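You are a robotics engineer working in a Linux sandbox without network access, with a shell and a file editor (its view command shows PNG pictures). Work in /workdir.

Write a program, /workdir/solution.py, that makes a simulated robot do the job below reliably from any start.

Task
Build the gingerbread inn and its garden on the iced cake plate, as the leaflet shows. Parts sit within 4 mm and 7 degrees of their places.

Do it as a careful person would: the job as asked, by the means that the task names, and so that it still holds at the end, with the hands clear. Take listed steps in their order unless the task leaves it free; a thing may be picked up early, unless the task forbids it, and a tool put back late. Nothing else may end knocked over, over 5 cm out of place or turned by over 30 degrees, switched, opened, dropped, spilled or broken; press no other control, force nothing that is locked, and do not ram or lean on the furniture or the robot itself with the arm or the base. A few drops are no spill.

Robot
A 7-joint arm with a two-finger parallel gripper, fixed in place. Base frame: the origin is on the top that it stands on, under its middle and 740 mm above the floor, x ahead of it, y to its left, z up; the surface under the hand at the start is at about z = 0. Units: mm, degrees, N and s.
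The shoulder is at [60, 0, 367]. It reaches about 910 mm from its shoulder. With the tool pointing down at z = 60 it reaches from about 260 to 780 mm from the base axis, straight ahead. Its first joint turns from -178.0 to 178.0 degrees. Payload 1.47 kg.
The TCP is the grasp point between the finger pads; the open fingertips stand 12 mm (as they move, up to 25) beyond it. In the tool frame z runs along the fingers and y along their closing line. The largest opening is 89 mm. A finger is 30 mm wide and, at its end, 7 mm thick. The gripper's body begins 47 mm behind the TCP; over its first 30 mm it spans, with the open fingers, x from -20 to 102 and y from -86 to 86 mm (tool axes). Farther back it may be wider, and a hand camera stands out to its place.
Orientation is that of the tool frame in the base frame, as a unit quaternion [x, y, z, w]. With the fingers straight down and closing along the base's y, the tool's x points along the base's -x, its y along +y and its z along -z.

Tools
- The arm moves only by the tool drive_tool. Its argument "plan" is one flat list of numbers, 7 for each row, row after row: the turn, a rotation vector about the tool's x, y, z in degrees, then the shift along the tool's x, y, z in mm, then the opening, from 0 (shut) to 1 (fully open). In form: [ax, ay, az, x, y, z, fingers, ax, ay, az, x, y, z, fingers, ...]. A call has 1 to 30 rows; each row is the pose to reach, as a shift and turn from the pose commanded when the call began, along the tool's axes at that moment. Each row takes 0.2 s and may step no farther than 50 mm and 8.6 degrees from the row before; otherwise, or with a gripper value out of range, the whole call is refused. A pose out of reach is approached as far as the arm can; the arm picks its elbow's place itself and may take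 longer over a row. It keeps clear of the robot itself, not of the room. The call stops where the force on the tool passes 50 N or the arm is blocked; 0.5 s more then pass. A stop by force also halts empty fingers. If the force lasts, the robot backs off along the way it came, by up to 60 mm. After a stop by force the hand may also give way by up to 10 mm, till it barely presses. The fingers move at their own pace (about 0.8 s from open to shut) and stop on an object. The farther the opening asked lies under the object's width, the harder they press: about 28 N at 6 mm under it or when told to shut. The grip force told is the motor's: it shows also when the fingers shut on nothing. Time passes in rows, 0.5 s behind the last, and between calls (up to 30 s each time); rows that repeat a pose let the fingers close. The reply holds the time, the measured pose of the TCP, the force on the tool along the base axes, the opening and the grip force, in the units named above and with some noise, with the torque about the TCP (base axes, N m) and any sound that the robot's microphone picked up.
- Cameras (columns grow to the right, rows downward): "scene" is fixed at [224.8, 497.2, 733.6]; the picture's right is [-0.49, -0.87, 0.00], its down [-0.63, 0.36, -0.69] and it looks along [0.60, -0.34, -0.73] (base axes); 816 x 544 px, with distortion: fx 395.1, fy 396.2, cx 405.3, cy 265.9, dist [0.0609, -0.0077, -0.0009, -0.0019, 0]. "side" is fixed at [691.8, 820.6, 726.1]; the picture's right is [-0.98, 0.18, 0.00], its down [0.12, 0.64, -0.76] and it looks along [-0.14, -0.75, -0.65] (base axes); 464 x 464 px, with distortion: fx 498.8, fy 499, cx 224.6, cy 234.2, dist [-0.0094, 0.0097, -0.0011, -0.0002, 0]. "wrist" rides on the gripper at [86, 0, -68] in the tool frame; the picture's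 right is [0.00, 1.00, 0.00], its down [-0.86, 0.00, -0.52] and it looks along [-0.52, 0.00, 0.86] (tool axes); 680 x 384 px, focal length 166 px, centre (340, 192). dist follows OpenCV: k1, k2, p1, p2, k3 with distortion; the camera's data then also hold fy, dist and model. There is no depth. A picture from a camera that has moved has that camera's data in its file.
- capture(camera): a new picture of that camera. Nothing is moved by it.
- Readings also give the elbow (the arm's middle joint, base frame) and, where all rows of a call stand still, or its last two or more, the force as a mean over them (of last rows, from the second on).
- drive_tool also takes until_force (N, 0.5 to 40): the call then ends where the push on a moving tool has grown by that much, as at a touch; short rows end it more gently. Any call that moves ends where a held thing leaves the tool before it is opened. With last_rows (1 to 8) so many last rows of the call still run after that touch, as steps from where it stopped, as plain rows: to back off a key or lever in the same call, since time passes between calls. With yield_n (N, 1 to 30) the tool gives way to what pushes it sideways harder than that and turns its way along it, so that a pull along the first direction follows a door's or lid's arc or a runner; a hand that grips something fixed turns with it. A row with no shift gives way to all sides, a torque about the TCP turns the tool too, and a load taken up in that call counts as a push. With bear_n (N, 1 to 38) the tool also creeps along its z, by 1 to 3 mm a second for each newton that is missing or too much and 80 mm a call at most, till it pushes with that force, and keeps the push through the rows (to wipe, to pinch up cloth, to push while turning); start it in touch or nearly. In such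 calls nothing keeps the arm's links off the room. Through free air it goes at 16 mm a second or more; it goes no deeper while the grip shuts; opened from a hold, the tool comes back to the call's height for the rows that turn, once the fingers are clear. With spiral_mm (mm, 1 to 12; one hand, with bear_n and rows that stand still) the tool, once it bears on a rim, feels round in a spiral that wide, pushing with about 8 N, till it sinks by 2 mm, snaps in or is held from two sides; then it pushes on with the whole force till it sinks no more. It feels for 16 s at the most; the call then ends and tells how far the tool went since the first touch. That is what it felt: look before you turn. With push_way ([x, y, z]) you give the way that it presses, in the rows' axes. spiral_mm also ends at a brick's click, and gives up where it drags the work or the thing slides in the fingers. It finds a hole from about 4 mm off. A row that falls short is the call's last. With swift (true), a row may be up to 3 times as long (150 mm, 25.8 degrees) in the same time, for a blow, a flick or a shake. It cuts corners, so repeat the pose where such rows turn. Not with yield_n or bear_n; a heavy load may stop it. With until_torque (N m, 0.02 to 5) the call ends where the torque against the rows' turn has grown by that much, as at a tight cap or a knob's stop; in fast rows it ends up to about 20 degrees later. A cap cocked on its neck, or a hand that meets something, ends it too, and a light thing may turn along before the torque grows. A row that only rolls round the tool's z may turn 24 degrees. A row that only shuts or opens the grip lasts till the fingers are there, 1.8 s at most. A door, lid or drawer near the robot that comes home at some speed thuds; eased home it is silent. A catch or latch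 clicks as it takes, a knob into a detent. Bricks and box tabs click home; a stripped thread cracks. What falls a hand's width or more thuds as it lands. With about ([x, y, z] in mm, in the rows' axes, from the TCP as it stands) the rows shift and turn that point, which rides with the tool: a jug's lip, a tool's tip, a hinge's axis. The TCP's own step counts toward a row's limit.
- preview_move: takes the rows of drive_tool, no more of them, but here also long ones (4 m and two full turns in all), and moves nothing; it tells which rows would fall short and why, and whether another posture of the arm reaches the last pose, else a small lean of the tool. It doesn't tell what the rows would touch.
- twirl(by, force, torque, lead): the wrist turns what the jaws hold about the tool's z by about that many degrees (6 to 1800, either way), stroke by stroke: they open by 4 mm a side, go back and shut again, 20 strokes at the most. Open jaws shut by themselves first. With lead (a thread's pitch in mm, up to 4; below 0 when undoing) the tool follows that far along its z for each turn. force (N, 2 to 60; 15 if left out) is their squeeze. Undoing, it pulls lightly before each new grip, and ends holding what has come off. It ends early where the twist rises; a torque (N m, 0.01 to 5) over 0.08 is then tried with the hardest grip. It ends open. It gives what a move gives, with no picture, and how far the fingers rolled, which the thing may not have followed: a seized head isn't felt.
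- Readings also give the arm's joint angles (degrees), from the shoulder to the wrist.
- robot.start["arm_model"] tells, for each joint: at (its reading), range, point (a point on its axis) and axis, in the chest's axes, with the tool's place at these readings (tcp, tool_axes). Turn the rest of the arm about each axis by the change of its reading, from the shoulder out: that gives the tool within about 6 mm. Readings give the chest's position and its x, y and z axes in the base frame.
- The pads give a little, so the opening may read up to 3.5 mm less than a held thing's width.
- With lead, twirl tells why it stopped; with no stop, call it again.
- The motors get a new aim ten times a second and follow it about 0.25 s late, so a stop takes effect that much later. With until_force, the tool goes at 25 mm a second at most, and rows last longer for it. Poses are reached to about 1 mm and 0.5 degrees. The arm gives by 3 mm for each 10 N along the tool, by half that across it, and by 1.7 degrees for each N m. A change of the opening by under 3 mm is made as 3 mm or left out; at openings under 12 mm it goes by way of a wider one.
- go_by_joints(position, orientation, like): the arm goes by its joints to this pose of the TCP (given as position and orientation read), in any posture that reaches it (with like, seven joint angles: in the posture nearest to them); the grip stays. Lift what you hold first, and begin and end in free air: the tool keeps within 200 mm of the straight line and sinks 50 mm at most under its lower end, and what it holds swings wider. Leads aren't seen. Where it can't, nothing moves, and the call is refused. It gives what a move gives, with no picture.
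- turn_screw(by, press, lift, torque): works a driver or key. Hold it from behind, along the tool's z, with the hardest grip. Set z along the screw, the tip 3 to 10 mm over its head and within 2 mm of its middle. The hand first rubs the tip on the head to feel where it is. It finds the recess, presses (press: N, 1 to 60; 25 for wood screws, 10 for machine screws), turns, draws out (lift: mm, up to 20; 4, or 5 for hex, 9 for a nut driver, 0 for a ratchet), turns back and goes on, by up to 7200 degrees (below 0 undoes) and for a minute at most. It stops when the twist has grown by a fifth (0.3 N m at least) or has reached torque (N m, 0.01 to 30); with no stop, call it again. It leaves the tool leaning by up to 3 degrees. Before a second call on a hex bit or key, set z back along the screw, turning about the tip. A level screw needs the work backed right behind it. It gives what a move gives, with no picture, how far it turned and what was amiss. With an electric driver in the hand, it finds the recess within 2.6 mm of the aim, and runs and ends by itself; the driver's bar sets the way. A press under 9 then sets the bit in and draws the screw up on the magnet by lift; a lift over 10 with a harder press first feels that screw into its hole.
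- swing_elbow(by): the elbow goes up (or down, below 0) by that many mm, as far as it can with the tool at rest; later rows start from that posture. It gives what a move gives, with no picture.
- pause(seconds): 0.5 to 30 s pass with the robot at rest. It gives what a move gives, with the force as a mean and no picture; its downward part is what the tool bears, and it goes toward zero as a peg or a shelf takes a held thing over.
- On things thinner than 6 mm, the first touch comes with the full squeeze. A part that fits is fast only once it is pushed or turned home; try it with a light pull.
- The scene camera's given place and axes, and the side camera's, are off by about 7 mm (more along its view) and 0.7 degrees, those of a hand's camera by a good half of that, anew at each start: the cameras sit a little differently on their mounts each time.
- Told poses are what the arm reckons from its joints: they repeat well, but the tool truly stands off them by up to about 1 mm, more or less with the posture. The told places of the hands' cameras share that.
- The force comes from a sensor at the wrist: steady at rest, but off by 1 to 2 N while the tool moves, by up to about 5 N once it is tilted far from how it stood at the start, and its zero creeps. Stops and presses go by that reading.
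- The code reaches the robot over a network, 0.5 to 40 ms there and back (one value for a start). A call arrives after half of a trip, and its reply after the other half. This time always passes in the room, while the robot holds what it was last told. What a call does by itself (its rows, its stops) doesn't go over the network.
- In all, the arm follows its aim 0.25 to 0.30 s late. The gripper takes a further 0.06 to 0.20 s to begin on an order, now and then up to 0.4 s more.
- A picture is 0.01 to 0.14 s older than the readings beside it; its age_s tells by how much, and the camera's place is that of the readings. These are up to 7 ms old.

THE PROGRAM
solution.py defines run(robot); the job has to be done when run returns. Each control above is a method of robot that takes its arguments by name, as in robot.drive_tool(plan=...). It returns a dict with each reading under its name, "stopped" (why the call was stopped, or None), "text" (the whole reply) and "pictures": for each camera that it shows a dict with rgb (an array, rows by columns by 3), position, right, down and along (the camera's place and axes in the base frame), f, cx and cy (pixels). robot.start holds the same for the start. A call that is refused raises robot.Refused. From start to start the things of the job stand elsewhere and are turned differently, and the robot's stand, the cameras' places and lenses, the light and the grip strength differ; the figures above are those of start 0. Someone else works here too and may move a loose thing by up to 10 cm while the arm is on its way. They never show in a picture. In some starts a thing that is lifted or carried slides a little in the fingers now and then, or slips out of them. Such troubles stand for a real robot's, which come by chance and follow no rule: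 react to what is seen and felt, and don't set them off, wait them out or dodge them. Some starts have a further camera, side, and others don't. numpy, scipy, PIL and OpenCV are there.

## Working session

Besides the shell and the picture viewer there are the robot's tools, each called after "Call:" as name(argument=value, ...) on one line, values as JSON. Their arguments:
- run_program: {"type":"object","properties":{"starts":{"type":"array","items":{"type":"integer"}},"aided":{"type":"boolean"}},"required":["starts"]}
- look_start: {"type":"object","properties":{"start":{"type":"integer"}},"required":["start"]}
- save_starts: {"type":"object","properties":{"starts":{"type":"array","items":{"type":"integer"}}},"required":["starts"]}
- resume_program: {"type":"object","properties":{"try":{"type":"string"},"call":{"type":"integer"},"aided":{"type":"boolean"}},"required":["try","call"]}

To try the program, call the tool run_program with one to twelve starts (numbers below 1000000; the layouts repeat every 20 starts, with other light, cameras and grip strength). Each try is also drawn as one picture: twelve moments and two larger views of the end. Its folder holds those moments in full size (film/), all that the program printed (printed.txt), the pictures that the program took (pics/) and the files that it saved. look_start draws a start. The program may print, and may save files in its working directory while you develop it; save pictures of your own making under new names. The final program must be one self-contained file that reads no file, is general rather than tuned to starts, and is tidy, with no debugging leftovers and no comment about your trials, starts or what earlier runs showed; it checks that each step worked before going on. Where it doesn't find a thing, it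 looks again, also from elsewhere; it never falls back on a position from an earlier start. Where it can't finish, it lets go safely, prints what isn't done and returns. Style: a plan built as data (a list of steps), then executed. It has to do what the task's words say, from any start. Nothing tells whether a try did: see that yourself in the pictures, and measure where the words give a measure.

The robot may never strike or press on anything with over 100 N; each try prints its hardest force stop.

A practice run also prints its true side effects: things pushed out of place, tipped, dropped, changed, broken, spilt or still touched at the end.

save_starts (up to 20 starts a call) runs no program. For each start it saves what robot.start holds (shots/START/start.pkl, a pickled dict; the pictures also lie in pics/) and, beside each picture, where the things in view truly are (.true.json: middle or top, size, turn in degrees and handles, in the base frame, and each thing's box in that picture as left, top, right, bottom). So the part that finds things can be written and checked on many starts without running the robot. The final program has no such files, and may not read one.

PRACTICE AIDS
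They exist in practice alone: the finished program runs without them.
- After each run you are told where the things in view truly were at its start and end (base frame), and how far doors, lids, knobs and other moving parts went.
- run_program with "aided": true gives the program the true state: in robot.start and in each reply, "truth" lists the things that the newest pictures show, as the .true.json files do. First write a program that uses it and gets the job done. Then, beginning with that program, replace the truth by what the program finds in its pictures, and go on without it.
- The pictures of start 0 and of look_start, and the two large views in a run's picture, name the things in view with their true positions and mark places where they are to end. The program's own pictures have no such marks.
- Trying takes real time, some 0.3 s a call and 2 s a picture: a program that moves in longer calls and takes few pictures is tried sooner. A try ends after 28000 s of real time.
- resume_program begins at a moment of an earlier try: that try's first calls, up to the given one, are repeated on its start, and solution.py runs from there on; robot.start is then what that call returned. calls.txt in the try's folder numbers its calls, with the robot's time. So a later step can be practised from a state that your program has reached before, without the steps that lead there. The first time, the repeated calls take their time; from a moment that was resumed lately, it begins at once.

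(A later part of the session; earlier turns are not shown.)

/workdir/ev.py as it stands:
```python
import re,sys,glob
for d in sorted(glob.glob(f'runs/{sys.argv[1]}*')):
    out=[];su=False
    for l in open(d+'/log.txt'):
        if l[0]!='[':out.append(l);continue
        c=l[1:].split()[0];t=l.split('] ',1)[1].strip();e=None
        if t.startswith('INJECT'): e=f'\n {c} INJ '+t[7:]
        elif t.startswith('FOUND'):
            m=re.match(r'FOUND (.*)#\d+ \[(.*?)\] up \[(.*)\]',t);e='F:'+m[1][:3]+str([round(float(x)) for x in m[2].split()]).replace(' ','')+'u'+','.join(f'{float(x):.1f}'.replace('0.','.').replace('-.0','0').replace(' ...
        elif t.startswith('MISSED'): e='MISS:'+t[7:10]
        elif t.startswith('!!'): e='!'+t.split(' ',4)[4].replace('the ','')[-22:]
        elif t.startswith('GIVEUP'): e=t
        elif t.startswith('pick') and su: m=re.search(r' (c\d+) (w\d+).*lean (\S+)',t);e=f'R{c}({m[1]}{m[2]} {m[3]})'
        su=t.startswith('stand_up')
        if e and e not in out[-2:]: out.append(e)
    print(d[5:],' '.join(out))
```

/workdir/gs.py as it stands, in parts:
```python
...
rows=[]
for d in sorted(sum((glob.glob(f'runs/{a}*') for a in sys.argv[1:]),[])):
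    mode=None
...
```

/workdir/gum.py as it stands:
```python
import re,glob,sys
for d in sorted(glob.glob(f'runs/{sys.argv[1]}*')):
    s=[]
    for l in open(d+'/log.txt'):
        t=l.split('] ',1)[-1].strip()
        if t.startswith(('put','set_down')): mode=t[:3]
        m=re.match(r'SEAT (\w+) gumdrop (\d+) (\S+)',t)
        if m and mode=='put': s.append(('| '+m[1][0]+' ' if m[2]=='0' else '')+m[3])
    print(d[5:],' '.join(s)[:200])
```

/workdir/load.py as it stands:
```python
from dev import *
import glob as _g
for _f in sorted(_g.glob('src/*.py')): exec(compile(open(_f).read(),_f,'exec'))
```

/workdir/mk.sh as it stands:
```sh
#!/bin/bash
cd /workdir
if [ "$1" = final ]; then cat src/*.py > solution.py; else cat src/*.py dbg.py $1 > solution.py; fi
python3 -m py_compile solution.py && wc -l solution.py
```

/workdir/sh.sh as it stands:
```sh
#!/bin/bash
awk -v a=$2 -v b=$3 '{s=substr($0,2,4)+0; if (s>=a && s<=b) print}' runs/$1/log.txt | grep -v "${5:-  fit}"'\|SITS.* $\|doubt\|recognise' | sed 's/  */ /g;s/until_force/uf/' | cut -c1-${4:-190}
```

Call:
run_program(starts=[40,41,42,43,44,45,46,47,48,50], aided=true)

```text
start 40: the program ran to its end; ended at 890 s after 443 calls; force stops 0; side effects: none; picture: runs/023_start40/film.png
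truly, at the start (base frame, mm): iced cake plate middle [559.0, 43.0, 29.0], turned 135.0 degrees; gingerbread side wall middle [838.0, -76.0, 44.0], turned 135.0 degrees; gingerbread gable middle [689.0, -222.0, 77.0], turned 135.0 degrees; gingerbread roof middle [764.0, -149.0, 62.0], turned 135.0 degrees; split fir biscuit middle [372.0, 174.0, 52.0], turned 135.0 degrees; pointed fir biscuit middle [335.0, 138.0, 60.0], turned 135.0 degrees; gingerbread fence middle [402.0, 218.0, 32.0], turned 135.0 degrees; gingerbread side wall middle [875.0, -40.0, 44.0], turned 135.0 degrees; gingerbread gable middle [727.0, -186.0, 77.0], turned 135.0 degrees; gingerbread roof middle [801.0, -113.0, 62.0], turned 135.0 degrees; split fir biscuit middle [302.0, 246.0, 52.0], turned 135.0 degrees; pointed fir biscuit middle [265.0, 209.0, 60.0], turned 135.0 degrees; gingerbread fence middle [439.0, 254.0, 32.0], turned 135.0 degrees; gingerbread sign middle [342.0, 299.0, 45.0], turned 135.0 degrees; short peppermint stick middle [621.0, 223.0, 44.0], turned 135.0 degrees; short peppermint stick middle [582.0, 262.0, 44.0], turned 135.0 degrees
truly, at the end (base frame, mm): iced cake plate middle [559.0, 43.0, 29.0], turned 135.0 degrees; gingerbread side wall middle [573.0, -21.0, 60.0], turned 44.0 degrees; gingerbread gable middle [567.0, 49.0, 93.0], turned 134.0 degrees; gingerbread roof middle [507.0, 47.0, 126.0], turned -136.0 degrees; split fir biscuit middle [613.0, -76.0, 68.0], turned -136.0 degrees; pointed fir biscuit middle [613.0, -75.0, 76.0], turned -46.0 degrees; gingerbread fence middle [562.0, 178.0, 48.0], turned 134.0 degrees; gingerbread side wall middle [496.0, 57.0, 60.0], turned 44.0 degrees; gingerbread gable middle [503.0, -14.0, 93.0], turned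 134.0 degrees; gingerbread roof middle [563.0, -12.0, 126.0], turned -136.0 degrees; split fir biscuit middle [441.0, 98.0, 68.0], turned -135.0 degrees; pointed fir biscuit middle [441.0, 99.0, 76.0], turned 135.0 degrees; gingerbread fence middle [694.0, 43.0, 48.0], turned -46.0 degrees; gingerbread sign middle [498.0, 161.0, 61.0], turned 135.0 degrees; short peppermint stick middle [647.0, 90.0, 60.0], turned 179.0 degrees; short peppermint stick middle [608.0, 130.0, 60.0], turned -151.0 degrees
With 16 of 20 parts in place: the fence didn't go home.

start 41: the program ran to its end; ended at 829 s after 432 calls; force stops 0; side effects: none; picture: runs/023_start41/film.png
truly, at the start (base frame, mm): iced cake plate middle [249.0, 438.0, 29.0], turned 96.0 degrees; gingerbread side wall middle [392.0, 171.0, 44.0], turned 96.0 degrees; gingerbread gable middle [185.0, 150.0, 77.0], turned 96.0 degrees; gingerbread roof middle [289.0, 161.0, 62.0], turned 96.0 degrees; split fir biscuit middle [186.0, 658.0, 52.0], turned 96.0 degrees; pointed fir biscuit middle [134.0, 653.0, 60.0], turned 96.0 degrees; gingerbread fence middle [237.0, 673.0, 32.0], turned 96.0 degrees; gingerbread side wall middle [444.0, 177.0, 44.0], turned 96.0 degrees; gingerbread gable middle [237.0, 156.0, 77.0], turned 96.0 degrees; gingerbread roof middle [341.0, 166.0, 62.0], turned 96.0 degrees; split fir biscuit middle [176.0, 758.0, 52.0], turned 96.0 degrees; pointed fir biscuit middle [124.0, 752.0, 60.0], turned 96.0 degrees; gingerbread fence middle [288.0, 679.0, 32.0], turned 96.0 degrees; gingerbread sign middle [240.0, 774.0, 45.0], turned 96.0 degrees; short peppermint stick middle [410.0, 540.0, 44.0], turned 96.0 degrees; short peppermint stick middle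 [404.0, 595.0, 44.0], turned 96.0 degrees
truly, at the end (base frame, mm): iced cake plate middle [249.0, 438.0, 29.0], turned 96.0 degrees; gingerbread side wall middle [220.0, 380.0, 60.0], turned 6.0 degrees; gingerbread gable middle [259.0, 440.0, 93.0], turned 96.0 degrees; gingerbread roof middle [219.0, 395.0, 126.0], turned 6.0 degrees; split fir biscuit middle [217.0, 313.0, 68.0], turned 6.0 degrees; pointed fir biscuit middle [192.0, 555.0, 76.0], turned 96.0 degrees; gingerbread fence middle [335.0, 542.0, 48.0], turned 96.0 degrees; gingerbread side wall middle [209.0, 490.0, 60.0], turned -174.0 degrees; gingerbread gable middle [170.0, 430.0, 93.0], turned 96.0 degrees; gingerbread roof middle [211.0, 476.0, 126.0], turned -174.0 degrees; split fir biscuit middle [192.0, 555.0, 68.0], turned 6.0 degrees; pointed fir biscuit middle [217.0, 313.0, 76.0], turned 96.0 degrees; gingerbread fence middle [355.0, 354.0, 48.0], turned 96.0 degrees; gingerbread sign middle [277.0, 570.0, 61.0], turned 96.0 degrees; short peppermint stick middle [347.0, 421.0, 60.0], turned 96.0 degrees; short peppermint stick middle [342.0, 476.0, 60.0], turned 126.0 degrees
With 14 of 20 parts in place: the red gumdrop didn't go home.

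start 42: the program ran to its end; ended at 684 s after 356 calls; force stops 0; side effects: none; picture: runs/023_start42/film.png
truly, at the start (base frame, mm): iced cake plate middle [360.0, 350.0, 29.0], turned 91.0 degrees; gingerbread side wall middle [480.0, 72.0, 44.0], turned 91.0 degrees; gingerbread gable middle [272.0, 68.0, 77.0], turned 91.0 degrees; gingerbread roof middle [376.0, 70.0, 62.0], turned 91.0 degrees; split fir biscuit middle [316.0, 574.0, 52.0], turned 91.0 degrees; pointed fir biscuit middle [264.0, 573.0, 60.0], turned 91.0 degrees; gingerbread fence middle [367.0, 585.0, 32.0], turned 91.0 degrees; gingerbread side wall middle [532.0, 72.0, 44.0], turned 91.0 degrees; gingerbread gable middle [324.0, 69.0, 77.0], turned 91.0 degrees; gingerbread roof middle [428.0, 71.0, 62.0], turned 91.0 degrees; split fir biscuit middle [314.0, 674.0, 52.0], turned 91.0 degrees; pointed fir biscuit middle [262.0, 673.0, 60.0], turned 91.0 degrees; gingerbread fence middle [419.0, 586.0, 32.0], turned 91.0 degrees; gingerbread sign middle [380.0, 685.0, 45.0], turned 91.0 degrees; short peppermint stick middle [529.0, 437.0, 44.0], turned 91.0 degrees; short peppermint stick middle [528.0, 492.0, 44.0], turned 91.0 degrees
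truly, at the end (base frame, mm): iced cake plate middle [360.0, 350.0, 29.0], turned 91.0 degrees; gingerbread side wall middle [326.0, 294.0, 60.0], turned 1.0 degrees; gingerbread gable middle [369.0, 349.0, 93.0], turned -89.0 degrees; gingerbread roof middle [327.0, 308.0, 126.0], turned -179.0 degrees; split fir biscuit middle [318.0, 227.0, 68.0], turned 1.0 degrees; pointed fir biscuit middle [318.0, 227.0, 76.0], turned 91.0 degrees; gingerbread fence middle [454.0, 446.0, 48.0], turned 91.0 degrees; gingerbread side wall middle [324.0, 404.0, 60.0], turned 1.0 degrees; gingerbread gable middle [280.0, 348.0, 93.0], turned 91.0 degrees; gingerbread roof middle [325.0, 389.0, 126.0], turned -179.0 degrees; split fir biscuit middle [313.0, 471.0, 68.0], turned 1.0 degrees; pointed fir biscuit middle [313.0, 471.0, 76.0], turned 91.0 degrees; gingerbread fence middle [458.0, 256.0, 48.0], turned 91.0 degrees; gingerbread sign middle [398.0, 479.0, 61.0], turned 91.0 degrees; short peppermint stick middle [457.0, 323.0, 60.0], turned 91.0 degrees; short peppermint stick middle [455.0, 379.0, 60.0], turned 121.0 degrees

start 43: the program ran to its end; ended at 744 s after 374 calls; force stops 0; side effects: none; picture: runs/023_start43/film.png
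truly, at the start (base frame, mm): iced cake plate middle [325.0, -348.0, 29.0], turned 0.0 degrees; gingerbread side wall middle [45.0, -460.0, 44.0], turned 0.0 degrees; gingerbread gable middle [46.0, -252.0, 77.0], turned 0.0 degrees; gingerbread roof middle [45.0, -356.0, 62.0], turned 0.0 degrees; split fir biscuit middle [551.0, -308.0, 52.0], turned 0.0 degrees; pointed fir biscuit middle [551.0, -256.0, 60.0], turned 0.0 degrees; gingerbread fence middle [560.0, -360.0, 32.0], turned 0.0 degrees; gingerbread side wall middle [44.0, -512.0, 44.0], turned 0.0 degrees; gingerbread gable middle [46.0, -304.0, 77.0], turned 0.0 degrees; gingerbread roof middle [45.0, -408.0, 62.0], turned 0.0 degrees; split fir biscuit middle [651.0, -309.0, 52.0], turned 0.0 degrees; pointed fir biscuit middle [651.0, -257.0, 60.0], turned 0.0 degrees; gingerbread fence middle [560.0, -412.0, 32.0], turned 0.0 degrees; gingerbread sign middle [660.0, -375.0, 45.0], turned 0.0 degrees; short peppermint stick middle [409.0, -518.0, 44.0], turned 0.0 degrees; short peppermint stick middle [464.0, -519.0, 44.0], turned 0.0 degrees
truly, at the end (base frame, mm): iced cake plate middle [325.0, -348.0, 29.0], turned 0.0 degrees; gingerbread side wall middle [271.0, -312.0, 60.0], turned -90.0 degrees; gingerbread gable middle [325.0, -357.0, 93.0], turned -1.0 degrees; gingerbread roof middle [285.0, -311.0, 126.0], turned -91.0 degrees; split fir biscuit middle [203.0, -301.0, 68.0], turned -90.0 degrees; pointed fir biscuit middle [203.0, -301.0, 76.0], turned 180.0 degrees; gingerbread fence middle [419.0, -444.0, 48.0], turned 0.0 degrees; gingerbread side wall middle [381.0, -313.0, 60.0], turned -90.0 degrees; gingerbread gable middle [326.0, -268.0, 93.0], turned 180.0 degrees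; gingerbread roof middle [366.0, -314.0, 126.0], turned 89.0 degrees; split fir biscuit middle [448.0, -303.0, 68.0], turned -90.0 degrees; pointed fir biscuit middle [448.0, -303.0, 76.0], turned -1.0 degrees; gingerbread fence middle [229.0, -443.0, 48.0], turned 180.0 degrees; gingerbread sign middle [452.0, -388.0, 61.0], turned 0.0 degrees; short peppermint stick middle [297.0, -443.0, 60.0], turned 29.0 degrees; short peppermint stick middle [353.0, -443.0, 60.0], turned 75.0 degrees

start 44: the program ran to its end; ended at 691 s after 363 calls; force stops 0; side effects: none; picture: runs/023_start44/film.png
truly, at the start (base frame, mm): iced cake plate middle [423.0, -309.0, 29.0], turned -7.0 degrees; gingerbread side wall middle [132.0, -390.0, 44.0], turned -7.0 degrees; gingerbread gable middle [156.0, -184.0, 77.0], turned -7.0 degrees; gingerbread roof middle [144.0, -287.0, 62.0], turned -7.0 degrees; split fir biscuit middle [652.0, -295.0, 52.0], turned -7.0 degrees; pointed fir biscuit middle [658.0, -243.0, 60.0], turned -7.0 degrees; gingerbread fence middle [655.0, -348.0, 32.0], turned -7.0 degrees; gingerbread side wall middle [126.0, -442.0, 44.0], turned -7.0 degrees; gingerbread gable middle [150.0, -236.0, 77.0], turned -7.0 degrees; gingerbread roof middle [138.0, -339.0, 62.0], turned -7.0 degrees; split fir biscuit middle [751.0, -307.0, 52.0], turned -7.0 degrees; pointed fir biscuit middle [757.0, -255.0, 60.0], turned -7.0 degrees; gingerbread fence middle [649.0, -399.0, 32.0], turned -7.0 degrees; gingerbread sign middle [753.0, -374.0, 45.0], turned -7.0 degrees; short peppermint stick middle [488.0, -488.0, 44.0], turned -7.0 degrees; short peppermint stick middle [542.0, -495.0, 44.0], turned -7.0 degrees
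truly, at the end (base frame, mm): iced cake plate middle [423.0, -309.0, 29.0], turned -7.0 degrees; gingerbread side wall middle [373.0, -268.0, 60.0], turned -97.0 degrees; gingerbread gable middle [422.0, -319.0, 93.0], turned -7.0 degrees; gingerbread roof middle [387.0, -271.0, 126.0], turned 83.0 degrees; split fir biscuit middle [307.0, -251.0, 68.0], turned -97.0 degrees; pointed fir biscuit middle [308.0, -251.0, 76.0], turned -7.0 degrees; gingerbread fence middle [506.0, -415.0, 48.0], turned -7.0 degrees; gingerbread side wall middle [482.0, -281.0, 60.0], turned -97.0 degrees; gingerbread gable middle [433.0, -229.0, 93.0], turned -7.0 degrees; gingerbread roof middle [468.0, -280.0, 126.0], turned -97.0 degrees; split fir biscuit middle [550.0, -279.0, 68.0], turned -97.0 degrees; pointed fir biscuit middle [551.0, -279.0, 76.0], turned -8.0 degrees; gingerbread fence middle [318.0, -393.0, 48.0], turned -7.0 degrees; gingerbread sign middle [546.0, -364.0, 61.0], turned -7.0 degrees; short peppermint stick middle [385.0, -401.0, 60.0], turned -6.0 degrees; short peppermint stick middle [440.0, -407.0, 60.0], turned 23.0 degrees

start 45: the program ran to its end; ended at 803 s after 393 calls; force stops 0; side effects: none; picture: runs/023_start45/film.png
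truly, at the start (base frame, mm): iced cake plate middle [579.0, 84.0, 29.0], turned 140.0 degrees; gingerbread side wall middle [867.0, -10.0, 44.0], turned 140.0 degrees; gingerbread gable middle [733.0, -169.0, 77.0], turned 140.0 degrees; gingerbread roof middle [800.0, -89.0, 62.0], turned 140.0 degrees; split fir biscuit middle [381.0, 198.0, 52.0], turned 140.0 degrees; pointed fir biscuit middle [347.0, 158.0, 60.0], turned 140.0 degrees; gingerbread fence middle [407.0, 244.0, 32.0], turned 140.0 degrees; gingerbread side wall middle [901.0, 30.0, 44.0], turned 140.0 degrees; gingerbread gable middle [766.0, -129.0, 77.0], turned 140.0 degrees; gingerbread roof middle [833.0, -50.0, 62.0], turned 140.0 degrees; split fir biscuit middle [305.0, 263.0, 52.0], turned 140.0 degrees; pointed fir biscuit middle [271.0, 223.0, 60.0], turned 140.0 degrees; gingerbread fence middle [441.0, 284.0, 32.0], turned 140.0 degrees; gingerbread sign middle [340.0, 319.0, 45.0], turned 140.0 degrees; short peppermint stick middle [624.0, 268.0, 44.0], turned 140.0 degrees; short peppermint stick middle [582.0, 304.0, 44.0], turned 140.0 degrees
truly, at the end (base frame, mm): iced cake plate middle [579.0, 84.0, 29.0], turned 140.0 degrees; gingerbread side wall middle [599.0, 22.0, 60.0], turned 50.0 degrees; gingerbread gable middle [586.0, 91.0, 93.0], turned 140.0 degrees; gingerbread roof middle [525.0, 82.0, 126.0], turned -130.0 degrees; split fir biscuit middle [643.0, -30.0, 68.0], turned -130.0 degrees; pointed fir biscuit middle [643.0, -30.0, 76.0], turned -40.0 degrees; gingerbread fence middle [569.0, 218.0, 48.0], turned 140.0 degrees; gingerbread side wall middle [515.0, 93.0, 60.0], turned 50.0 degrees; gingerbread gable middle [528.0, 22.0, 93.0], turned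 140.0 degrees; gingerbread roof middle [587.0, 30.0, 126.0], turned -130.0 degrees; split fir biscuit middle [457.0, 129.0, 68.0], turned -130.0 degrees; pointed fir biscuit middle [456.0, 129.0, 76.0], turned 140.0 degrees; gingerbread fence middle [713.0, 95.0, 48.0], turned 140.0 degrees; gingerbread sign middle [507.0, 197.0, 61.0], turned -40.0 degrees; short peppermint stick middle [662.0, 138.0, 60.0], turned -175.0 degrees; short peppermint stick middle [619.0, 174.0, 60.0], turned -145.0 degrees
With 14 of 20 parts in place: a part isn't where it was.

start 46: the program ran to its end; ended at 715 s after 364 calls; force stops 0; side effects: none; picture: runs/023_start46/film.png
truly, at the start (base frame, mm): iced cake plate middle [523.0, 28.0, 29.0], turned 40.0 degrees; gingerbread side wall middle [384.0, -241.0, 44.0], turned 40.0 degrees; gingerbread gable middle [249.0, -82.0, 77.0], turned 40.0 degrees; gingerbread roof middle [316.0, -162.0, 62.0], turned 40.0 degrees; split fir biscuit middle [667.0, 205.0, 52.0], turned 40.0 degrees; pointed fir biscuit middle [634.0, 245.0, 60.0], turned 40.0 degrees; gingerbread fence middle [709.0, 172.0, 32.0], turned 40.0 degrees; gingerbread side wall middle [418.0, -280.0, 44.0], turned 40.0 degrees; gingerbread gable middle [283.0, -122.0, 77.0], turned 40.0 degrees; gingerbread roof middle [350.0, -201.0, 62.0], turned 40.0 degrees; split fir biscuit middle [743.0, 270.0, 52.0], turned 40.0 degrees; pointed fir biscuit middle [710.0, 310.0, 60.0], turned 40.0 degrees; gingerbread fence middle [742.0, 133.0, 32.0], turned 40.0 degrees; gingerbread sign middle [794.0, 226.0, 45.0], turned 40.0 degrees; short peppermint stick middle [697.0, -46.0, 44.0], turned 40.0 degrees; short peppermint stick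 middle [739.0, -10.0, 44.0], turned 40.0 degrees
truly, at the end (base frame, mm): iced cake plate middle [523.0, 28.0, 29.0], turned 40.0 degrees; gingerbread side wall middle [458.0, 20.0, 60.0], turned -50.0 degrees; gingerbread gable middle [529.0, 21.0, 93.0], turned 40.0 degrees; gingerbread roof middle [469.0, 28.0, 126.0], turned -50.0 degrees; split fir biscuit middle [401.0, -16.0, 68.0], turned -50.0 degrees; pointed fir biscuit middle [400.0, -16.0, 76.0], turned 40.0 degrees; gingerbread fence middle [656.0, 16.0, 48.0], turned 40.0 degrees; gingerbread side wall middle [542.0, 91.0, 60.0], turned -50.0 degrees; gingerbread gable middle [470.0, 90.0, 93.0], turned 40.0 degrees; gingerbread roof middle [530.0, 82.0, 126.0], turned 130.0 degrees; split fir biscuit middle [586.0, 142.0, 68.0], turned -50.0 degrees; pointed fir biscuit middle [587.0, 142.0, 76.0], turned 40.0 degrees; gingerbread fence middle [512.0, -106.0, 48.0], turned 40.0 degrees; gingerbread sign middle [646.0, 81.0, 61.0], turned 40.0 degrees; short peppermint stick middle [563.0, -62.0, 60.0], turned 40.0 degrees; short peppermint stick middle [606.0, -26.0, 60.0], turned 70.0 degrees
With 0 of 20 parts in place: a move was cut short.

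start 47: the simulator could not run this start; take another

start 48: the program ran to its end; ended at 865 s after 452 calls; force stops 0; side effects: none; picture: runs/023_start48/film.png
truly, at the start (base frame, mm): iced cake plate middle [285.0, -408.0, 29.0], turned 2.0 degrees; gingerbread side wall middle [8.0, -530.0, 44.0], turned 2.0 degrees; gingerbread gable middle [3.0, -322.0, 77.0], turned 2.0 degrees; gingerbread roof middle [5.0, -426.0, 62.0], turned 2.0 degrees; split fir biscuit middle [509.0, -361.0, 52.0], turned 2.0 degrees; pointed fir biscuit middle [507.0, -309.0, 60.0], turned 2.0 degrees; gingerbread fence middle [520.0, -413.0, 32.0], turned 2.0 degrees; gingerbread side wall middle [9.0, -582.0, 44.0], turned 2.0 degrees; gingerbread gable middle [4.0, -374.0, 77.0], turned 2.0 degrees; gingerbread roof middle [7.0, -478.0, 62.0], turned 2.0 degrees; split fir biscuit middle [609.0, -358.0, 52.0], turned 2.0 degrees; pointed fir biscuit middle [607.0, -306.0, 60.0], turned 2.0 degrees; gingerbread fence middle [522.0, -465.0, 32.0], turned 2.0 degrees; gingerbread sign middle [621.0, -424.0, 45.0], turned 2.0 degrees; short peppermint stick middle [374.0, -575.0, 44.0], turned 2.0 degrees; short peppermint stick middle [429.0, -574.0, 44.0], turned 2.0 degrees
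truly, at the end (base frame, mm): iced cake plate middle [285.0, -408.0, 29.0], turned 2.0 degrees; gingerbread side wall middle [229.0, -374.0, 60.0], turned -88.0 degrees; gingerbread gable middle [284.0, -418.0, 93.0], turned 2.0 degrees; gingerbread roof middle [242.0, -375.0, 126.0], turned -88.0 degrees; split fir biscuit middle [161.0, -366.0, 68.0], turned -88.0 degrees; pointed fir biscuit middle [161.0, -366.0, 76.0], turned -178.0 degrees; gingerbread fence middle [382.0, -501.0, 48.0], turned 2.0 degrees; gingerbread side wall middle [338.0, -371.0, 60.0], turned -88.0 degrees; gingerbread gable middle [281.0, -327.0, 93.0], turned 2.0 degrees; gingerbread roof middle [324.0, -371.0, 126.0], turned 92.0 degrees; split fir biscuit middle [406.0, -360.0, 68.0], turned -89.0 degrees; pointed fir biscuit middle [405.0, -360.0, 76.0], turned 1.0 degrees; gingerbread fence middle [192.0, -506.0, 48.0], turned -178.0 degrees; gingerbread sign middle [413.0, -445.0, 61.0], turned 1.0 degrees; short peppermint stick middle [260.0, -504.0, 60.0], turned 32.0 degrees; short peppermint stick middle [315.0, -503.0, 60.0], turned 77.0 degrees
With 5 of 20 parts in place: the roof didn't go home.

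start 50: the program ran to its end; ended at 858 s after 408 calls; force stops 0; side effects: none; picture: runs/023_start50/film.png
truly, at the start (base frame, mm): iced cake plate middle [552.0, -10.0, 29.0], turned 138.0 degrees; gingerbread side wall middle [836.0, -113.0, 44.0], turned 138.0 degrees; gingerbread gable middle [696.0, -267.0, 77.0], turned 138.0 degrees; gingerbread roof middle [766.0, -190.0, 62.0], turned 138.0 degrees; split fir biscuit middle [358.0, 111.0, 52.0], turned 138.0 degrees; pointed fir biscuit middle [323.0, 73.0, 60.0], turned 138.0 degrees; gingerbread fence middle [386.0, 156.0, 32.0], turned 138.0 degrees; gingerbread side wall middle [871.0, -75.0, 44.0], turned 138.0 degrees; gingerbread gable middle [731.0, -229.0, 77.0], turned 138.0 degrees; gingerbread roof middle [801.0, -152.0, 62.0], turned 138.0 degrees; split fir biscuit middle [284.0, 178.0, 52.0], turned 138.0 degrees; pointed fir biscuit middle [249.0, 140.0, 60.0], turned 138.0 degrees; gingerbread fence middle [421.0, 195.0, 32.0], turned 138.0 degrees; gingerbread sign middle [321.0, 234.0, 45.0], turned 138.0 degrees; short peppermint stick middle [603.0, 173.0, 44.0], turned 138.0 degrees; short peppermint stick middle [563.0, 210.0, 44.0], turned 138.0 degrees
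truly, at the end (base frame, mm): iced cake plate middle [552.0, -10.0, 29.0], turned 138.0 degrees; gingerbread side wall middle [569.0, -73.0, 60.0], turned -132.0 degrees; gingerbread gable middle [560.0, -3.0, 93.0], turned 138.0 degrees; gingerbread roof middle [499.0, -9.0, 126.0], turned -132.0 degrees; split fir biscuit middle [611.0, -126.0, 68.0], turned -132.0 degrees; pointed fir biscuit middle [611.0, -125.0, 76.0], turned 138.0 degrees; gingerbread fence middle [546.0, 125.0, 48.0], turned 138.0 degrees; gingerbread side wall middle [488.0, 1.0, 60.0], turned 48.0 degrees; gingerbread gable middle [499.0, -69.0, 93.0], turned 138.0 degrees; gingerbread roof middle [559.0, -64.0, 126.0], turned -132.0 degrees; split fir biscuit middle [432.0, 38.0, 68.0], turned -132.0 degrees; pointed fir biscuit middle [432.0, 38.0, 76.0], turned -43.0 degrees; gingerbread fence middle [687.0, -4.0, 48.0], turned 138.0 degrees; gingerbread sign middle [484.0, 106.0, 61.0], turned -42.0 degrees; short peppermint stick middle [637.0, 42.0, 60.0], turned -177.0 degrees; short peppermint stick middle [596.0, 80.0, 60.0], turned -147.0 degrees
With 14 of 20 parts in place: a part isn't where it was.
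With 15 of 20 parts in place: the sign has left the fingers.
```

```bash
cd /workdir; python3 ev.py 023_start4[0-68]; python3 ev.py 023_start50; ls runs/023_start47 runs/023_start40/film; rm -rf runs/023_start47; python3 st.py 023 1; python3 gum.py 023
```

```text
023_start40 !fence didn't go home F:fen[236,-60,32]u0,0,1
023_start41 !gumdrop didn't go home F:red[-25,-169,24]u0,0,1
023_start42 
023_start43 
023_start44 
023_start45 !art isn't where it was F:red[32,-172,24]u0,0,1
023_start46 !a move was cut short
023_start48 !roof didn't go home F:roo[-276,-9,62]u0,0,1
023_start50 !art isn't where it was F:red[44,-184,24]u0,0,1 !sign has left fingers F:sig[331,-24,44]u0,0,1
runs/023_start40/film:
00_0s.png
01_29s.png
02_81s.png
03_109s.png
04_156s.png
05_198s.png
06_283s.png
07_359s.png
08_503s.png
09_621s.png
10_808s.png
11_890s.png
start40 fence 5.0 5.2 4.9 5.0 5.0 ; fence 5.0 4.8 4.8 4.8 4.9 5.0 5.0 5.4 5.1 4.9 5.1 5.1 5.2 5.2
start41 yellow gumdrop 2.1 0.0 ; red gumdrop 1.7 2.1 1.9 1.6 1.6 1.3 1.3 1.3 1.4 3.9 4.1 3.8 3.9 4.3 4.0
start42 
start43 
start44 
start45 pointed fir 22.4 -0.6 ; orange gumdrop 1.2 0.4 ; red gumdrop 1.5 -0.0
start46 
start48 roof 8.8 8.9 8.9 8.2 8.7 8.4 9.8 8.1 8.4 8.4 7.8 8.6 8.1 8.2
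start50 
wall 16 share [0.8  0.81 0.84] hits [0.77 0.83 0.84] mm [1.1 1.6 2.4] deg [0.7 0.8 0.9]
gable 16 share [0.84 0.85 0.86] hits [0.88 0.89 0.89] mm [1.  1.1 1.5] deg [0.5 0.6 0.8]
roof 15 share [0.64 0.69 0.69] hits [0.37 0.53 0.54] mm [1.3 1.3 1.4] deg [0.9 1.  1. ]
ridge 7 share [0.92 0.93 0.94] hits [0.94 0.97 0.97] mm [2.1 2.3 2.4] deg [0.3 0.3 0.5]
fir 28 share [0.7  0.74 0.76] hits [0.66 0.69 0.73] mm [1.1 1.2 1.4] deg [1.1 1.1 1.2]
gumdrop 25 share [0.75 0.75 0.76] hits [0.79 0.79 0.81] mm [1.1 1.1 1.2] deg [0.2 0.3 0.4]
sign 4 share [0.81 0.82 0.85] hits [0.8  0.85 0.87] mm [0.8 0.8 0.8] deg [0.4 0.7 0.8]
signF 15 share [0.76 0.76 0.78] hits [0.83 0.88 0.88] mm [1.  1.  1.1] deg [0.8 0.9 0.9]
gumdropF 64 share [0.59 0.65 0.65] hits [0.71 0.8  0.8 ] mm [1.7 2.  2.2] deg [0.6 0.7 0.8]
firF 36 share [0.52 0.53 0.54] hits [0.67 0.75 0.77] mm [2.1 2.2 2.3] deg [1.5 1.6 1.7]
ridgeF 16 share [0.83 0.84 0.86] hits [0.81 0.86 0.87] mm [2.9 3.1 3.2] deg [0.8 1.2 1.5]
fenceF 30 share [0.64 0.68 0.7 ] hits [0.55 0.63 0.74] mm [1.8 2.  2.1] deg [1.7 2.8 2.8]
stickF 33 share [0.7  0.72 0.73] hits [0.73 0.78 0.81] mm [1.  1.1 1.2] deg [1.  1.1 1.2]
fence 6 share [0.86 0.88 0.9 ] hits [0.6  0.77 0.85] mm [0.7 0.9 1. ] deg [1.2 1.2 1.8]
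stick 7 share [0.83 0.84 0.85] hits [0.73 0.89 0.9 ] mm [0.6 0.6 0.9] deg [0.7 0.8 0.9]
wallF 2 share [0.9  0.93] hits [0.79 0.87] mm [0.5 0.5] deg [0.4 0.5]
gableF 2 share [0.89 0.93] hits [0.96 1.  ] mm [0.7 0.9] deg [0.1 0.4]
roofF 4 share [0.71 0.75 0.79] hits [0.62 0.7  0.86] mm [1.1 1.1 2.5] deg [0.3 0.4 0.7]
{'wal*': [0.83, 0.89, 0.9], 'wal': [0.85, 0.86, 0.87], 'roo': [0.71, 0.73, 0.73], 'gab': [0.82, 0.86, 0.86], 'yel': [0.7, 0.72, 0.73], 'gab*': [0.87, 0.88, 0.88], 'roo*': [0.82, 0.83, 0.85], 'spl': [0.62, 0.62, 0.74], 'fen': [0.41, 0.56, 0.59], 'sig': [0.72, 0.75, 0.76], 'rid*': [0.99, 0.99, 1.0], 'spl*': [0.81, 0.83, 0.84], 'poi': [0.26, 0.35, 0.41], 'roo+': [0.52, 0.67, 0.71], 'spl+': [0.58, 0.59, 0.59], 'poi*': [0.86, 0.88, 0.88], 'wal+': [0.83, 0.86, 0.87], 'gab+': [0.8, 0.87, 0.89], 'poi+': [0.66, 0.76, 0.78], 'ora*': [0.73, 0.74, 0.74], 'red': [0.73, 0.73, 0.74], 'pur': [0.66, 0.69, 0.7], 'sti': [0.64, 0.69, 0.75], 'ora+': [0.32, 0.39, 0.55], 'pur*': [0.74, 0.74, 0.74], 'yel*': [0.72, 0.73, 0.73], 'pur+': [0.69, 0.7, 0.72], 'yel+': [0.66, 0.67, 0.75], 'red*': [0.79, 0.79, 0.79], 'sig*': [0.83, 0.84, 0.85], 'fen*': [0.84, 0.87, 0.88], 'sig+': [0.67, 0.7, 0.71], 'fen+': [0.65, 0.67, 0.68], 'sti*': [0.69, 0.73, 0.76], 'rid+': [0.15, 0.44, 0.53], 'red+': [0.79, 0.8, 0.81], 'sti+': [0.93, 0.96, 0.96]}
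{'wal*': [0.95, 0.96], 'gab*': [0.94, 0.97], 'roo*': [0.88, 0.91], 'rid*': [0.98, 0.99], 'spl*': [0.79, 0.79], 'poi*': [0.71, 0.71], 'ora*': [1.0, 1.0], 'pur*': [0.97, 1.0], 'yel*': [0.87, 0.93], 'red*': [0.89, 0.93], 'sig*': [0.71, 0.75], 'fen*': [0.71, 0.71], 'sti*': [0.9, 0.9]}
023_start40 | o -0.2 | p -0.5 | y 0.3 | r 0.3
023_start41 | o 0.7 | p -0.0 | y 2.1 0.0 | r 1.7 2.1 1.9 1.6 1.6 1.3 1.3 1.3 1.4 3.9 4.1 3.8 3.9 4.3 4.0 | r -0.8
023_start42 | o 0.1 | p 0.3 | y 0.1 | r 0.4
023_start43 | o 0.5 | p -0.5 | y 0.0 | r -0.1
023_start44 | o 0.9 | p -0.2 | y -0.3 | r -0.3
023_start45 | o 1.2 0.4 | p -0.1 | y 0.6 | r 1.5 -0.0
023_start46 | o 0.5 | p 0.0 | y 0.1 | r 0.1
023_start48 | o -0.6 | p 0.1 | y -0.3 | r -0.4
023_start50 | o 0.2 | p 0.4 | y 0.0 | r 0.2ls: cannot access 'runs/023_start47': No such file or directory
```

```bash
cd /workdir && for s in 40 41 42 43 44 45 46 48 50; do echo "== $s $(grep -c untwist runs/023_start$s/log.txt) $(grep -c refused runs/023_start$s/log.txt) $(grep -B1 -m1 '] pick' runs/023_start$s/log.txt | head -1 | grep -o 'J \[.*' | cut -c1-100) -> $(grep -B2 -m1 '] put' runs/023_start$s/log.txt | grep -o 'J \[.*' | tail -1)"; done; grep -h refused runs/023*/log.txt | head -2 | cut -c1-250; ./sh.sh 023_start46 19 32 230 | grep -v "truth\|SHARES"
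```

```text
== 40 0 0 J [ -65  -40   94  110 -130  -52    8]   -> J [  12   69  -13   56  -29   38 -104]  
== 41 1 1  -> J [ 42  18 -16 139  11  25 -80]  
== 42 0 1  -> J [ -5  25  13 127 -11  30 -74]  
== 43 0 0 J [-148  -40   79  117 -129  -67   -5]   -> J [-148   53   61  114  -60   53  -53]  
== 44 1 0 J [ 45 -55 -96  82 140 -89   2]   -> J [-56  22 -24 133  19  28 -89]  
== 45 0 0 J [ -62  -26  111  110 -118  -70    9]   -> J [  22   76  -24   49  -21   36 -104]  
== 46 1 0 J [ 50 -32 -88 126 125 -72   5]   -> J [-33  21  -5 132   4  27 -81]  
== 48 1 0 J [ 25 -38 -94 105 121 -77   0]   -> J [-92  39  -3 100   2  41 -98]  
== 50 0 0 J [ -69  -51   89  109 -132  -74    2]   -> J [  15   75  -31   56  -10   26 -116]  
[ 20   54.3] refused it found no way there; nothing moved
[ 17   41.9] refused it found no way there; nothing moved
[ 19 55.4] go_by n0 {'like': array([ 27., -10., -50., 107., 64., 3., 2.])} at [-173.3 -319.4 646.9] F [-0.2 -0.7 0.5] w 88.8 g 0.0 J [ 27 -10 -51 107 63 3 3] 
[ 20 56.6] go_by n0 {'like': array([ 35., -18., -63., 113., 84., -22., 3.])} at [-362.2 -323.8 562.9] F [ 0.9 -0.4 -0.2] w 88.8 g 0.0 J [ 32 -16 -61 113 85 -20 3] 
[ 21 58.6] go_by n0 {'like': array([ 42., -25., -75., 119., 104., -47., 4.])} at [-483.9 -227.4 403. ] F [0.3 0. 0.4] w 88.8 g 0.0 J [ 42 -24 -75 119 105 -46 4] 
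[ 22 59.9] go_by n0 {'like': array([ 50., -33., -88., 125., 125., -72., 5.])} at [-507.1 -50.1 287. ] F [ 0.3 0.2 -0.3] w 88.8 g 0.1 J [ 50 -32 -88 126 125 -72 5] 
[ 22 59.9] pick wall#0 c0 w8.0 tool[ 0. -0. 180. 0. -0. 50.6] lean 0->0 to [ 0. 0. -90. 55. 36. 30.]
[ 23 69.9] drive n30 at [-220.8 -287.4 341.9] F [0.1 0.1 0.8] w 50.0 g 0.1 J [ 97 -32 -111 135 43 -57 -66] 
[ 24 73.8] drive n30 at [-453.8 -235.2 353.7] F [0.2 0.1 0.1] w 50.0 g 0.1 J [ 66 -73 -68 104 93 -83 -175] out of reach, approached as far as the arm can: row 10 (row 10: joint 7 at its end (1 is at the shoulder); short by 5.0 mm 
[ 24 73.8] DETOUR 16 direct 173 best 20 1.0s
[ 24 73.8] !! TROUBLE in pick a move was cut short
[ 24 73.8] review
[ 24 73.8] pick wall#0 c0 w8.0 tool[ 0. -0. 180. 0. -0. 50.6] lean 0->0 to [ 0. 0. -90. 55. 36. 30.]
[ 24 73.8] untwist 
[ 25 80.2] drive n4 at [-454.5 -236.1 354.7] F [-0.1 0.3 0.3] w 50.0 g 0.1 J [ 66 -72 -68 104 93 -83 -176] 
[ 26 84.2] go_by n0 {'like': array([ 39., -54., -64., 101., 82., -30., -132.])} at [-583. -320.6 607. ] F [ 0. -0.9 0.2] w 50.0 g 0.0 J [ 17 -21 -73 105 95 3 -115] 
[ 27 85.5] go_by n0 {'like': array([ 11., -36., -61., 98., 71., 23., -88.])} at [-551.9 -263.2 798.1] F [-0.2 -1.2 0.6] w 50.0 g 0.0 J [ 7 -32 -61 97 76 26 -89] 
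[ 28 87.2] go_by n0 {'like': array([-17., -18., -57., 94., 60., 75., -44.])} at [-462. -204.2 719.2] F [ 0.2 -0.6 0.5] w 50.0 g 0.1 J [-16 -18 -57 94 60 75 -44] 
[ 29 88.4] go_by n0 {'like': array([-31., -12., -38., 93., 40., 80., -29.])} at [-411.7 -204.6 636.9] F [-0. -0.6 0.7] w 50.0 g 0.1 J [-30 -12 -39 93 40 80 -29] 
[ 30 89.5] go_by n0 {'like': array([-45., -6., -19., 91., 20., 85., -15.])} at [-412. -198.8 551.4] F [ 0.7 -0.2 0.5] w 50.0 g 0.0 J [-43 -6 -20 92 20 85 -14] 
[ 31 90.7] go_by n0 {'like': array([-59., 0., 0., 90., 0., 90., 0.])} at [-446.4 -187.5 490.7] F [ 0.3 0.2 -0.1] w 50.0 g 0.0 J [-42 0 -17 90 0 90 0] 
[ 32 95.7] drive n22 at [-280.8 -165.9 123.7] F [ 0.4 -0.2 -0.1] w 50.0 g 0.1 J [-32 18 -6 132 3 30 -81] 
[ 32 95.7] DETOUR 44 direct 171 best 0 4.3s
```

```bash
cd /workdir && n=$(grep -m1 "pick red" runs/023_start41/log.txt | cut -c2-4); ./sh.sh 023_start41 $((n+3)) $((n+36)) 150 | grep -v "truth\|SHARES\|drive n4 at" | sed 's/J \[.*\] stopped.*/STOP/;s/J \[.*//'; cat > fin.py <<'E'
import sys,glob,cv2,numpy as np,pickle,json,os
from load import *
ims=[]
for d in sorted(sum((glob.glob(f'runs/{a}*') for a in sys.argv[1:]),[])):
    fs=sorted(glob.glob(d+'/pics/*wrist.png'),key=lambda f:int(os.path.basename(f).split('_')[0]))[-3:]
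    row=[cv2.imread(f) for f in fs]
    im=np.hstack([r[20:300,160:520] for r in row]);cv2.putText(im,d[9:],(5,20),0,.7,(0,255,255),2);ims.append(im)
cv2.imwrite('v/a.png',np.vstack(ims))
E
python3 fin.py 023_start42 023_start45; python3 -c "
import cv2;print(cv2.imread('runs/023_start45/film.png').shape)"
```

```text
[267 508.1] drive n7 {'uf': 5} at [ -25.1 -169.7 45.1] F [-0.5 0.1 0.1] w 31.5 g 0.1 
[268 509.7] drive n3 at [ -25.1 -169.7 45.2] F [-0.2 0. 0.1] w 16.4 g 3.7 
[269 511.4] drive n6 at [ -25.6 -169.1 80.4] F [-0.2 0. -0.2] w 16.4 g 3.7 
[269 511.4] put gumdrop@[-85. -57.5] c2 w18.0 tool[ 0. -0. 0. -0. 0. 30.7] lean 0->0 to [ 0.1 -0.1 60. -85. -56.8 29.7]
[270 514.4] drive n12 at [-85.1 -56.7 93.6] F [-0.4 -0.1 0.1] w 16.1 g 2.7 
[272 516.4] drive n6 {'uf': 4} at [-85.1 -57.6 71.5] F [-0.3 -0.1 -0.1] w 16.1 g 2.7 
[274 517.7] drive n3 at [-85.2 -57.8 70.5] F [-0.2 -0.1 0.1] w 16.1 g 3.6 
[275 520.1] drive n10 {'uf': 2.0} at [-85.4 -57.7 63.3] F [-0.1 0. -0. ] w 16.1 g 3.7 STOP
[275 520.1] SEAT red gumdrop 0 1.7 [-0.4 -0.2]
[277 522.9] drive n6 {'uf': 2.0} at [-84. -56.8 63.7] F [-0.1 0. 0.2] w 16.1 g 3.1 STOP
[277 522.9] SEAT red gumdrop 1 2.1 [1. 0.6]
[279 525.8] drive n6 {'uf': 2.0} at [-86.2 -57.7 63.5] F [-0.2 -0.1 0.3] w 16.1 g 3.1 STOP
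[279 525.8] SEAT red gumdrop 2 1.9 [-1.2 -0.3]
[281 528.8] drive n6 {'uf': 2.0} at [-84.1 -57.3 63.2] F [-0.5 -0.3 0. ] w 16.1 g 3.0 STOP
[281 528.8] SEAT red gumdrop 3 1.6 [0.9 0.1]
[283 531.7] drive n6 {'uf': 2.0} at [-85.2 -57. 63.2] F [-0.1 -0.3 0. ] w 16.1 g 3.3 STOP
[283 531.7] SEAT red gumdrop 4 1.6 [-0.2 0.4]
[285 534.6] drive n6 {'uf': 2.0} at [-85.3 -58.1 62.9] F [-0.4 0. 0.2] w 16.1 g 3.3 STOP
[285 534.6] SEAT red gumdrop 5 1.3 [-0.4 -0.6]
[287 537.5] drive n5 {'uf': 2.0} at [-84.1 -57.2 62.9] F [-0.8 -0.4 0.1] w 16.4 g 3.0 STOP
[287 537.5] SEAT red gumdrop 6 1.3 [0.8 0.2]
[289 540.5] drive n5 {'uf': 2.0} at [-85.4 -56.8 62.9] F [-0.4 -0.1 0.5] w 16.4 g 3.9 STOP
[289 540.5] SEAT red gumdrop 7 1.3 [-0.4 0.7]
[291 543.3] drive n5 {'uf': 2.0} at [-84.9 -58.5 63. ] F [-0.2 0.5 -0.1] w 16.1 g 3.7 STOP
[291 543.3] SEAT red gumdrop 8 1.4 [ 0.1 -1. ]
[293 545.7] drive n5 {'uf': 2.0} at [-84.2 -56.6 65.5] F [-0.4 -0.3 0. ] w 16.4 g 3.6 STOP
[293 545.7] SEAT red gumdrop 9 3.9 [0.8 0.8]
[295 548.7] drive n8 {'uf': 2.0} at [-86. -57.9 65.7] F [-0.3 -0.3 0. ] w 16.4 g 3.4 STOP
[295 548.7] SEAT red gumdrop 10 4.1 [-1.1 -0.5]
[297 551.4] drive n8 {'uf': 2.0} at [-84. -57.7 65.4] F [-1.7 -0.4 0.7] w 16.4 g 3.6 STOP
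[297 551.4] SEAT red gumdrop 11 3.8 [ 1. -0.3]
[299 554.4] drive n8 {'uf': 2.0} at [-84.8 -56.2 65.5] F [-0.9 -0.6 -0.1] w 16.4 g 3.5 STOP
[299 554.4] SEAT red gumdrop 12 3.9 [0.1 1.2]
(1000, 1280, 3)
```

View /workdir/runs/023_start45/film.png

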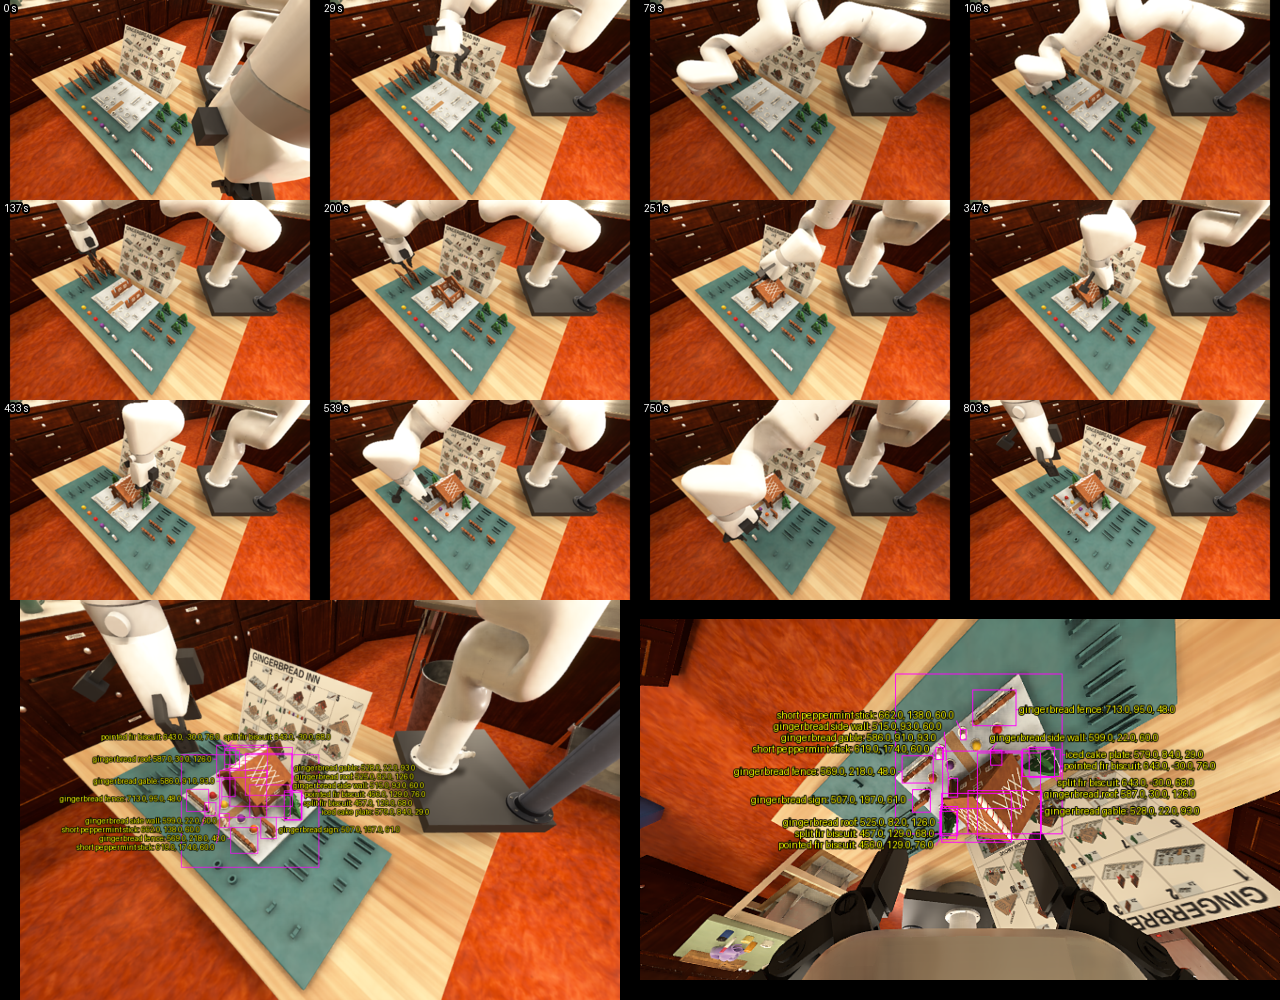

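View /workdir/v/a.png

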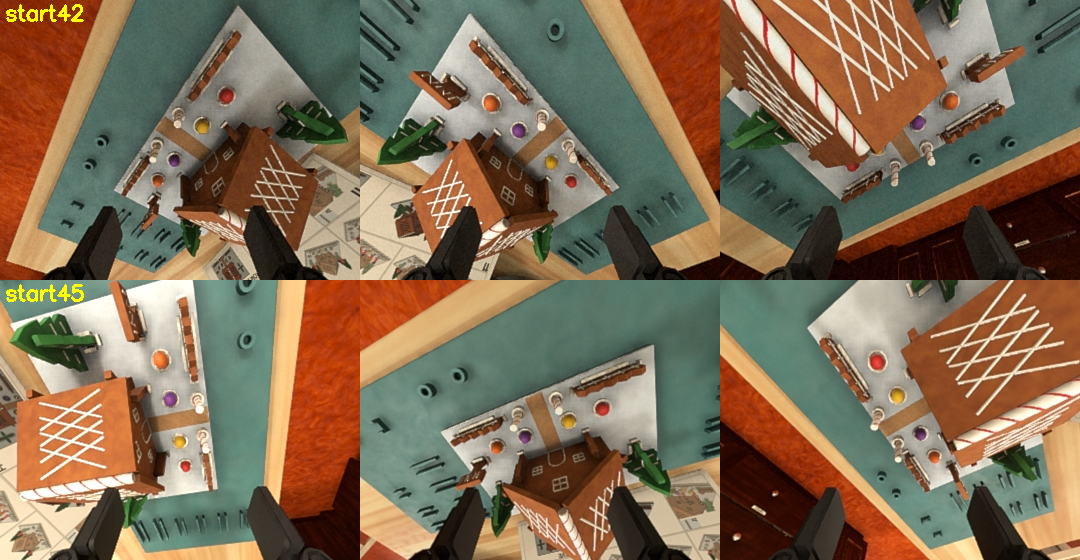

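```bash
cd /workdir && export OMP_NUM_THREADS=1 && sed -i 's/^_PROB = .*/_PROB = dict(wall=.12, gable=.12, roof=.12, ridge=.4, fence=.1, sign=.15, stick=.15)/' inj.py && ./mk.sh inj.py && python3 fake.py 11 blind 2>&1 | tail -2 | cut -c1-200
```

```text
1969 solution.py
With 13 of 20 parts in place: the yellow gumdrop has left the fingers.
11 t 827 left 0 margin [104  40 124   7  44  83  18] J6 7 elbow 382 step 15 {} [2, 3, 4, 8, 6, 4, 2, 7, 4, 3, 4, 3, 2]
```

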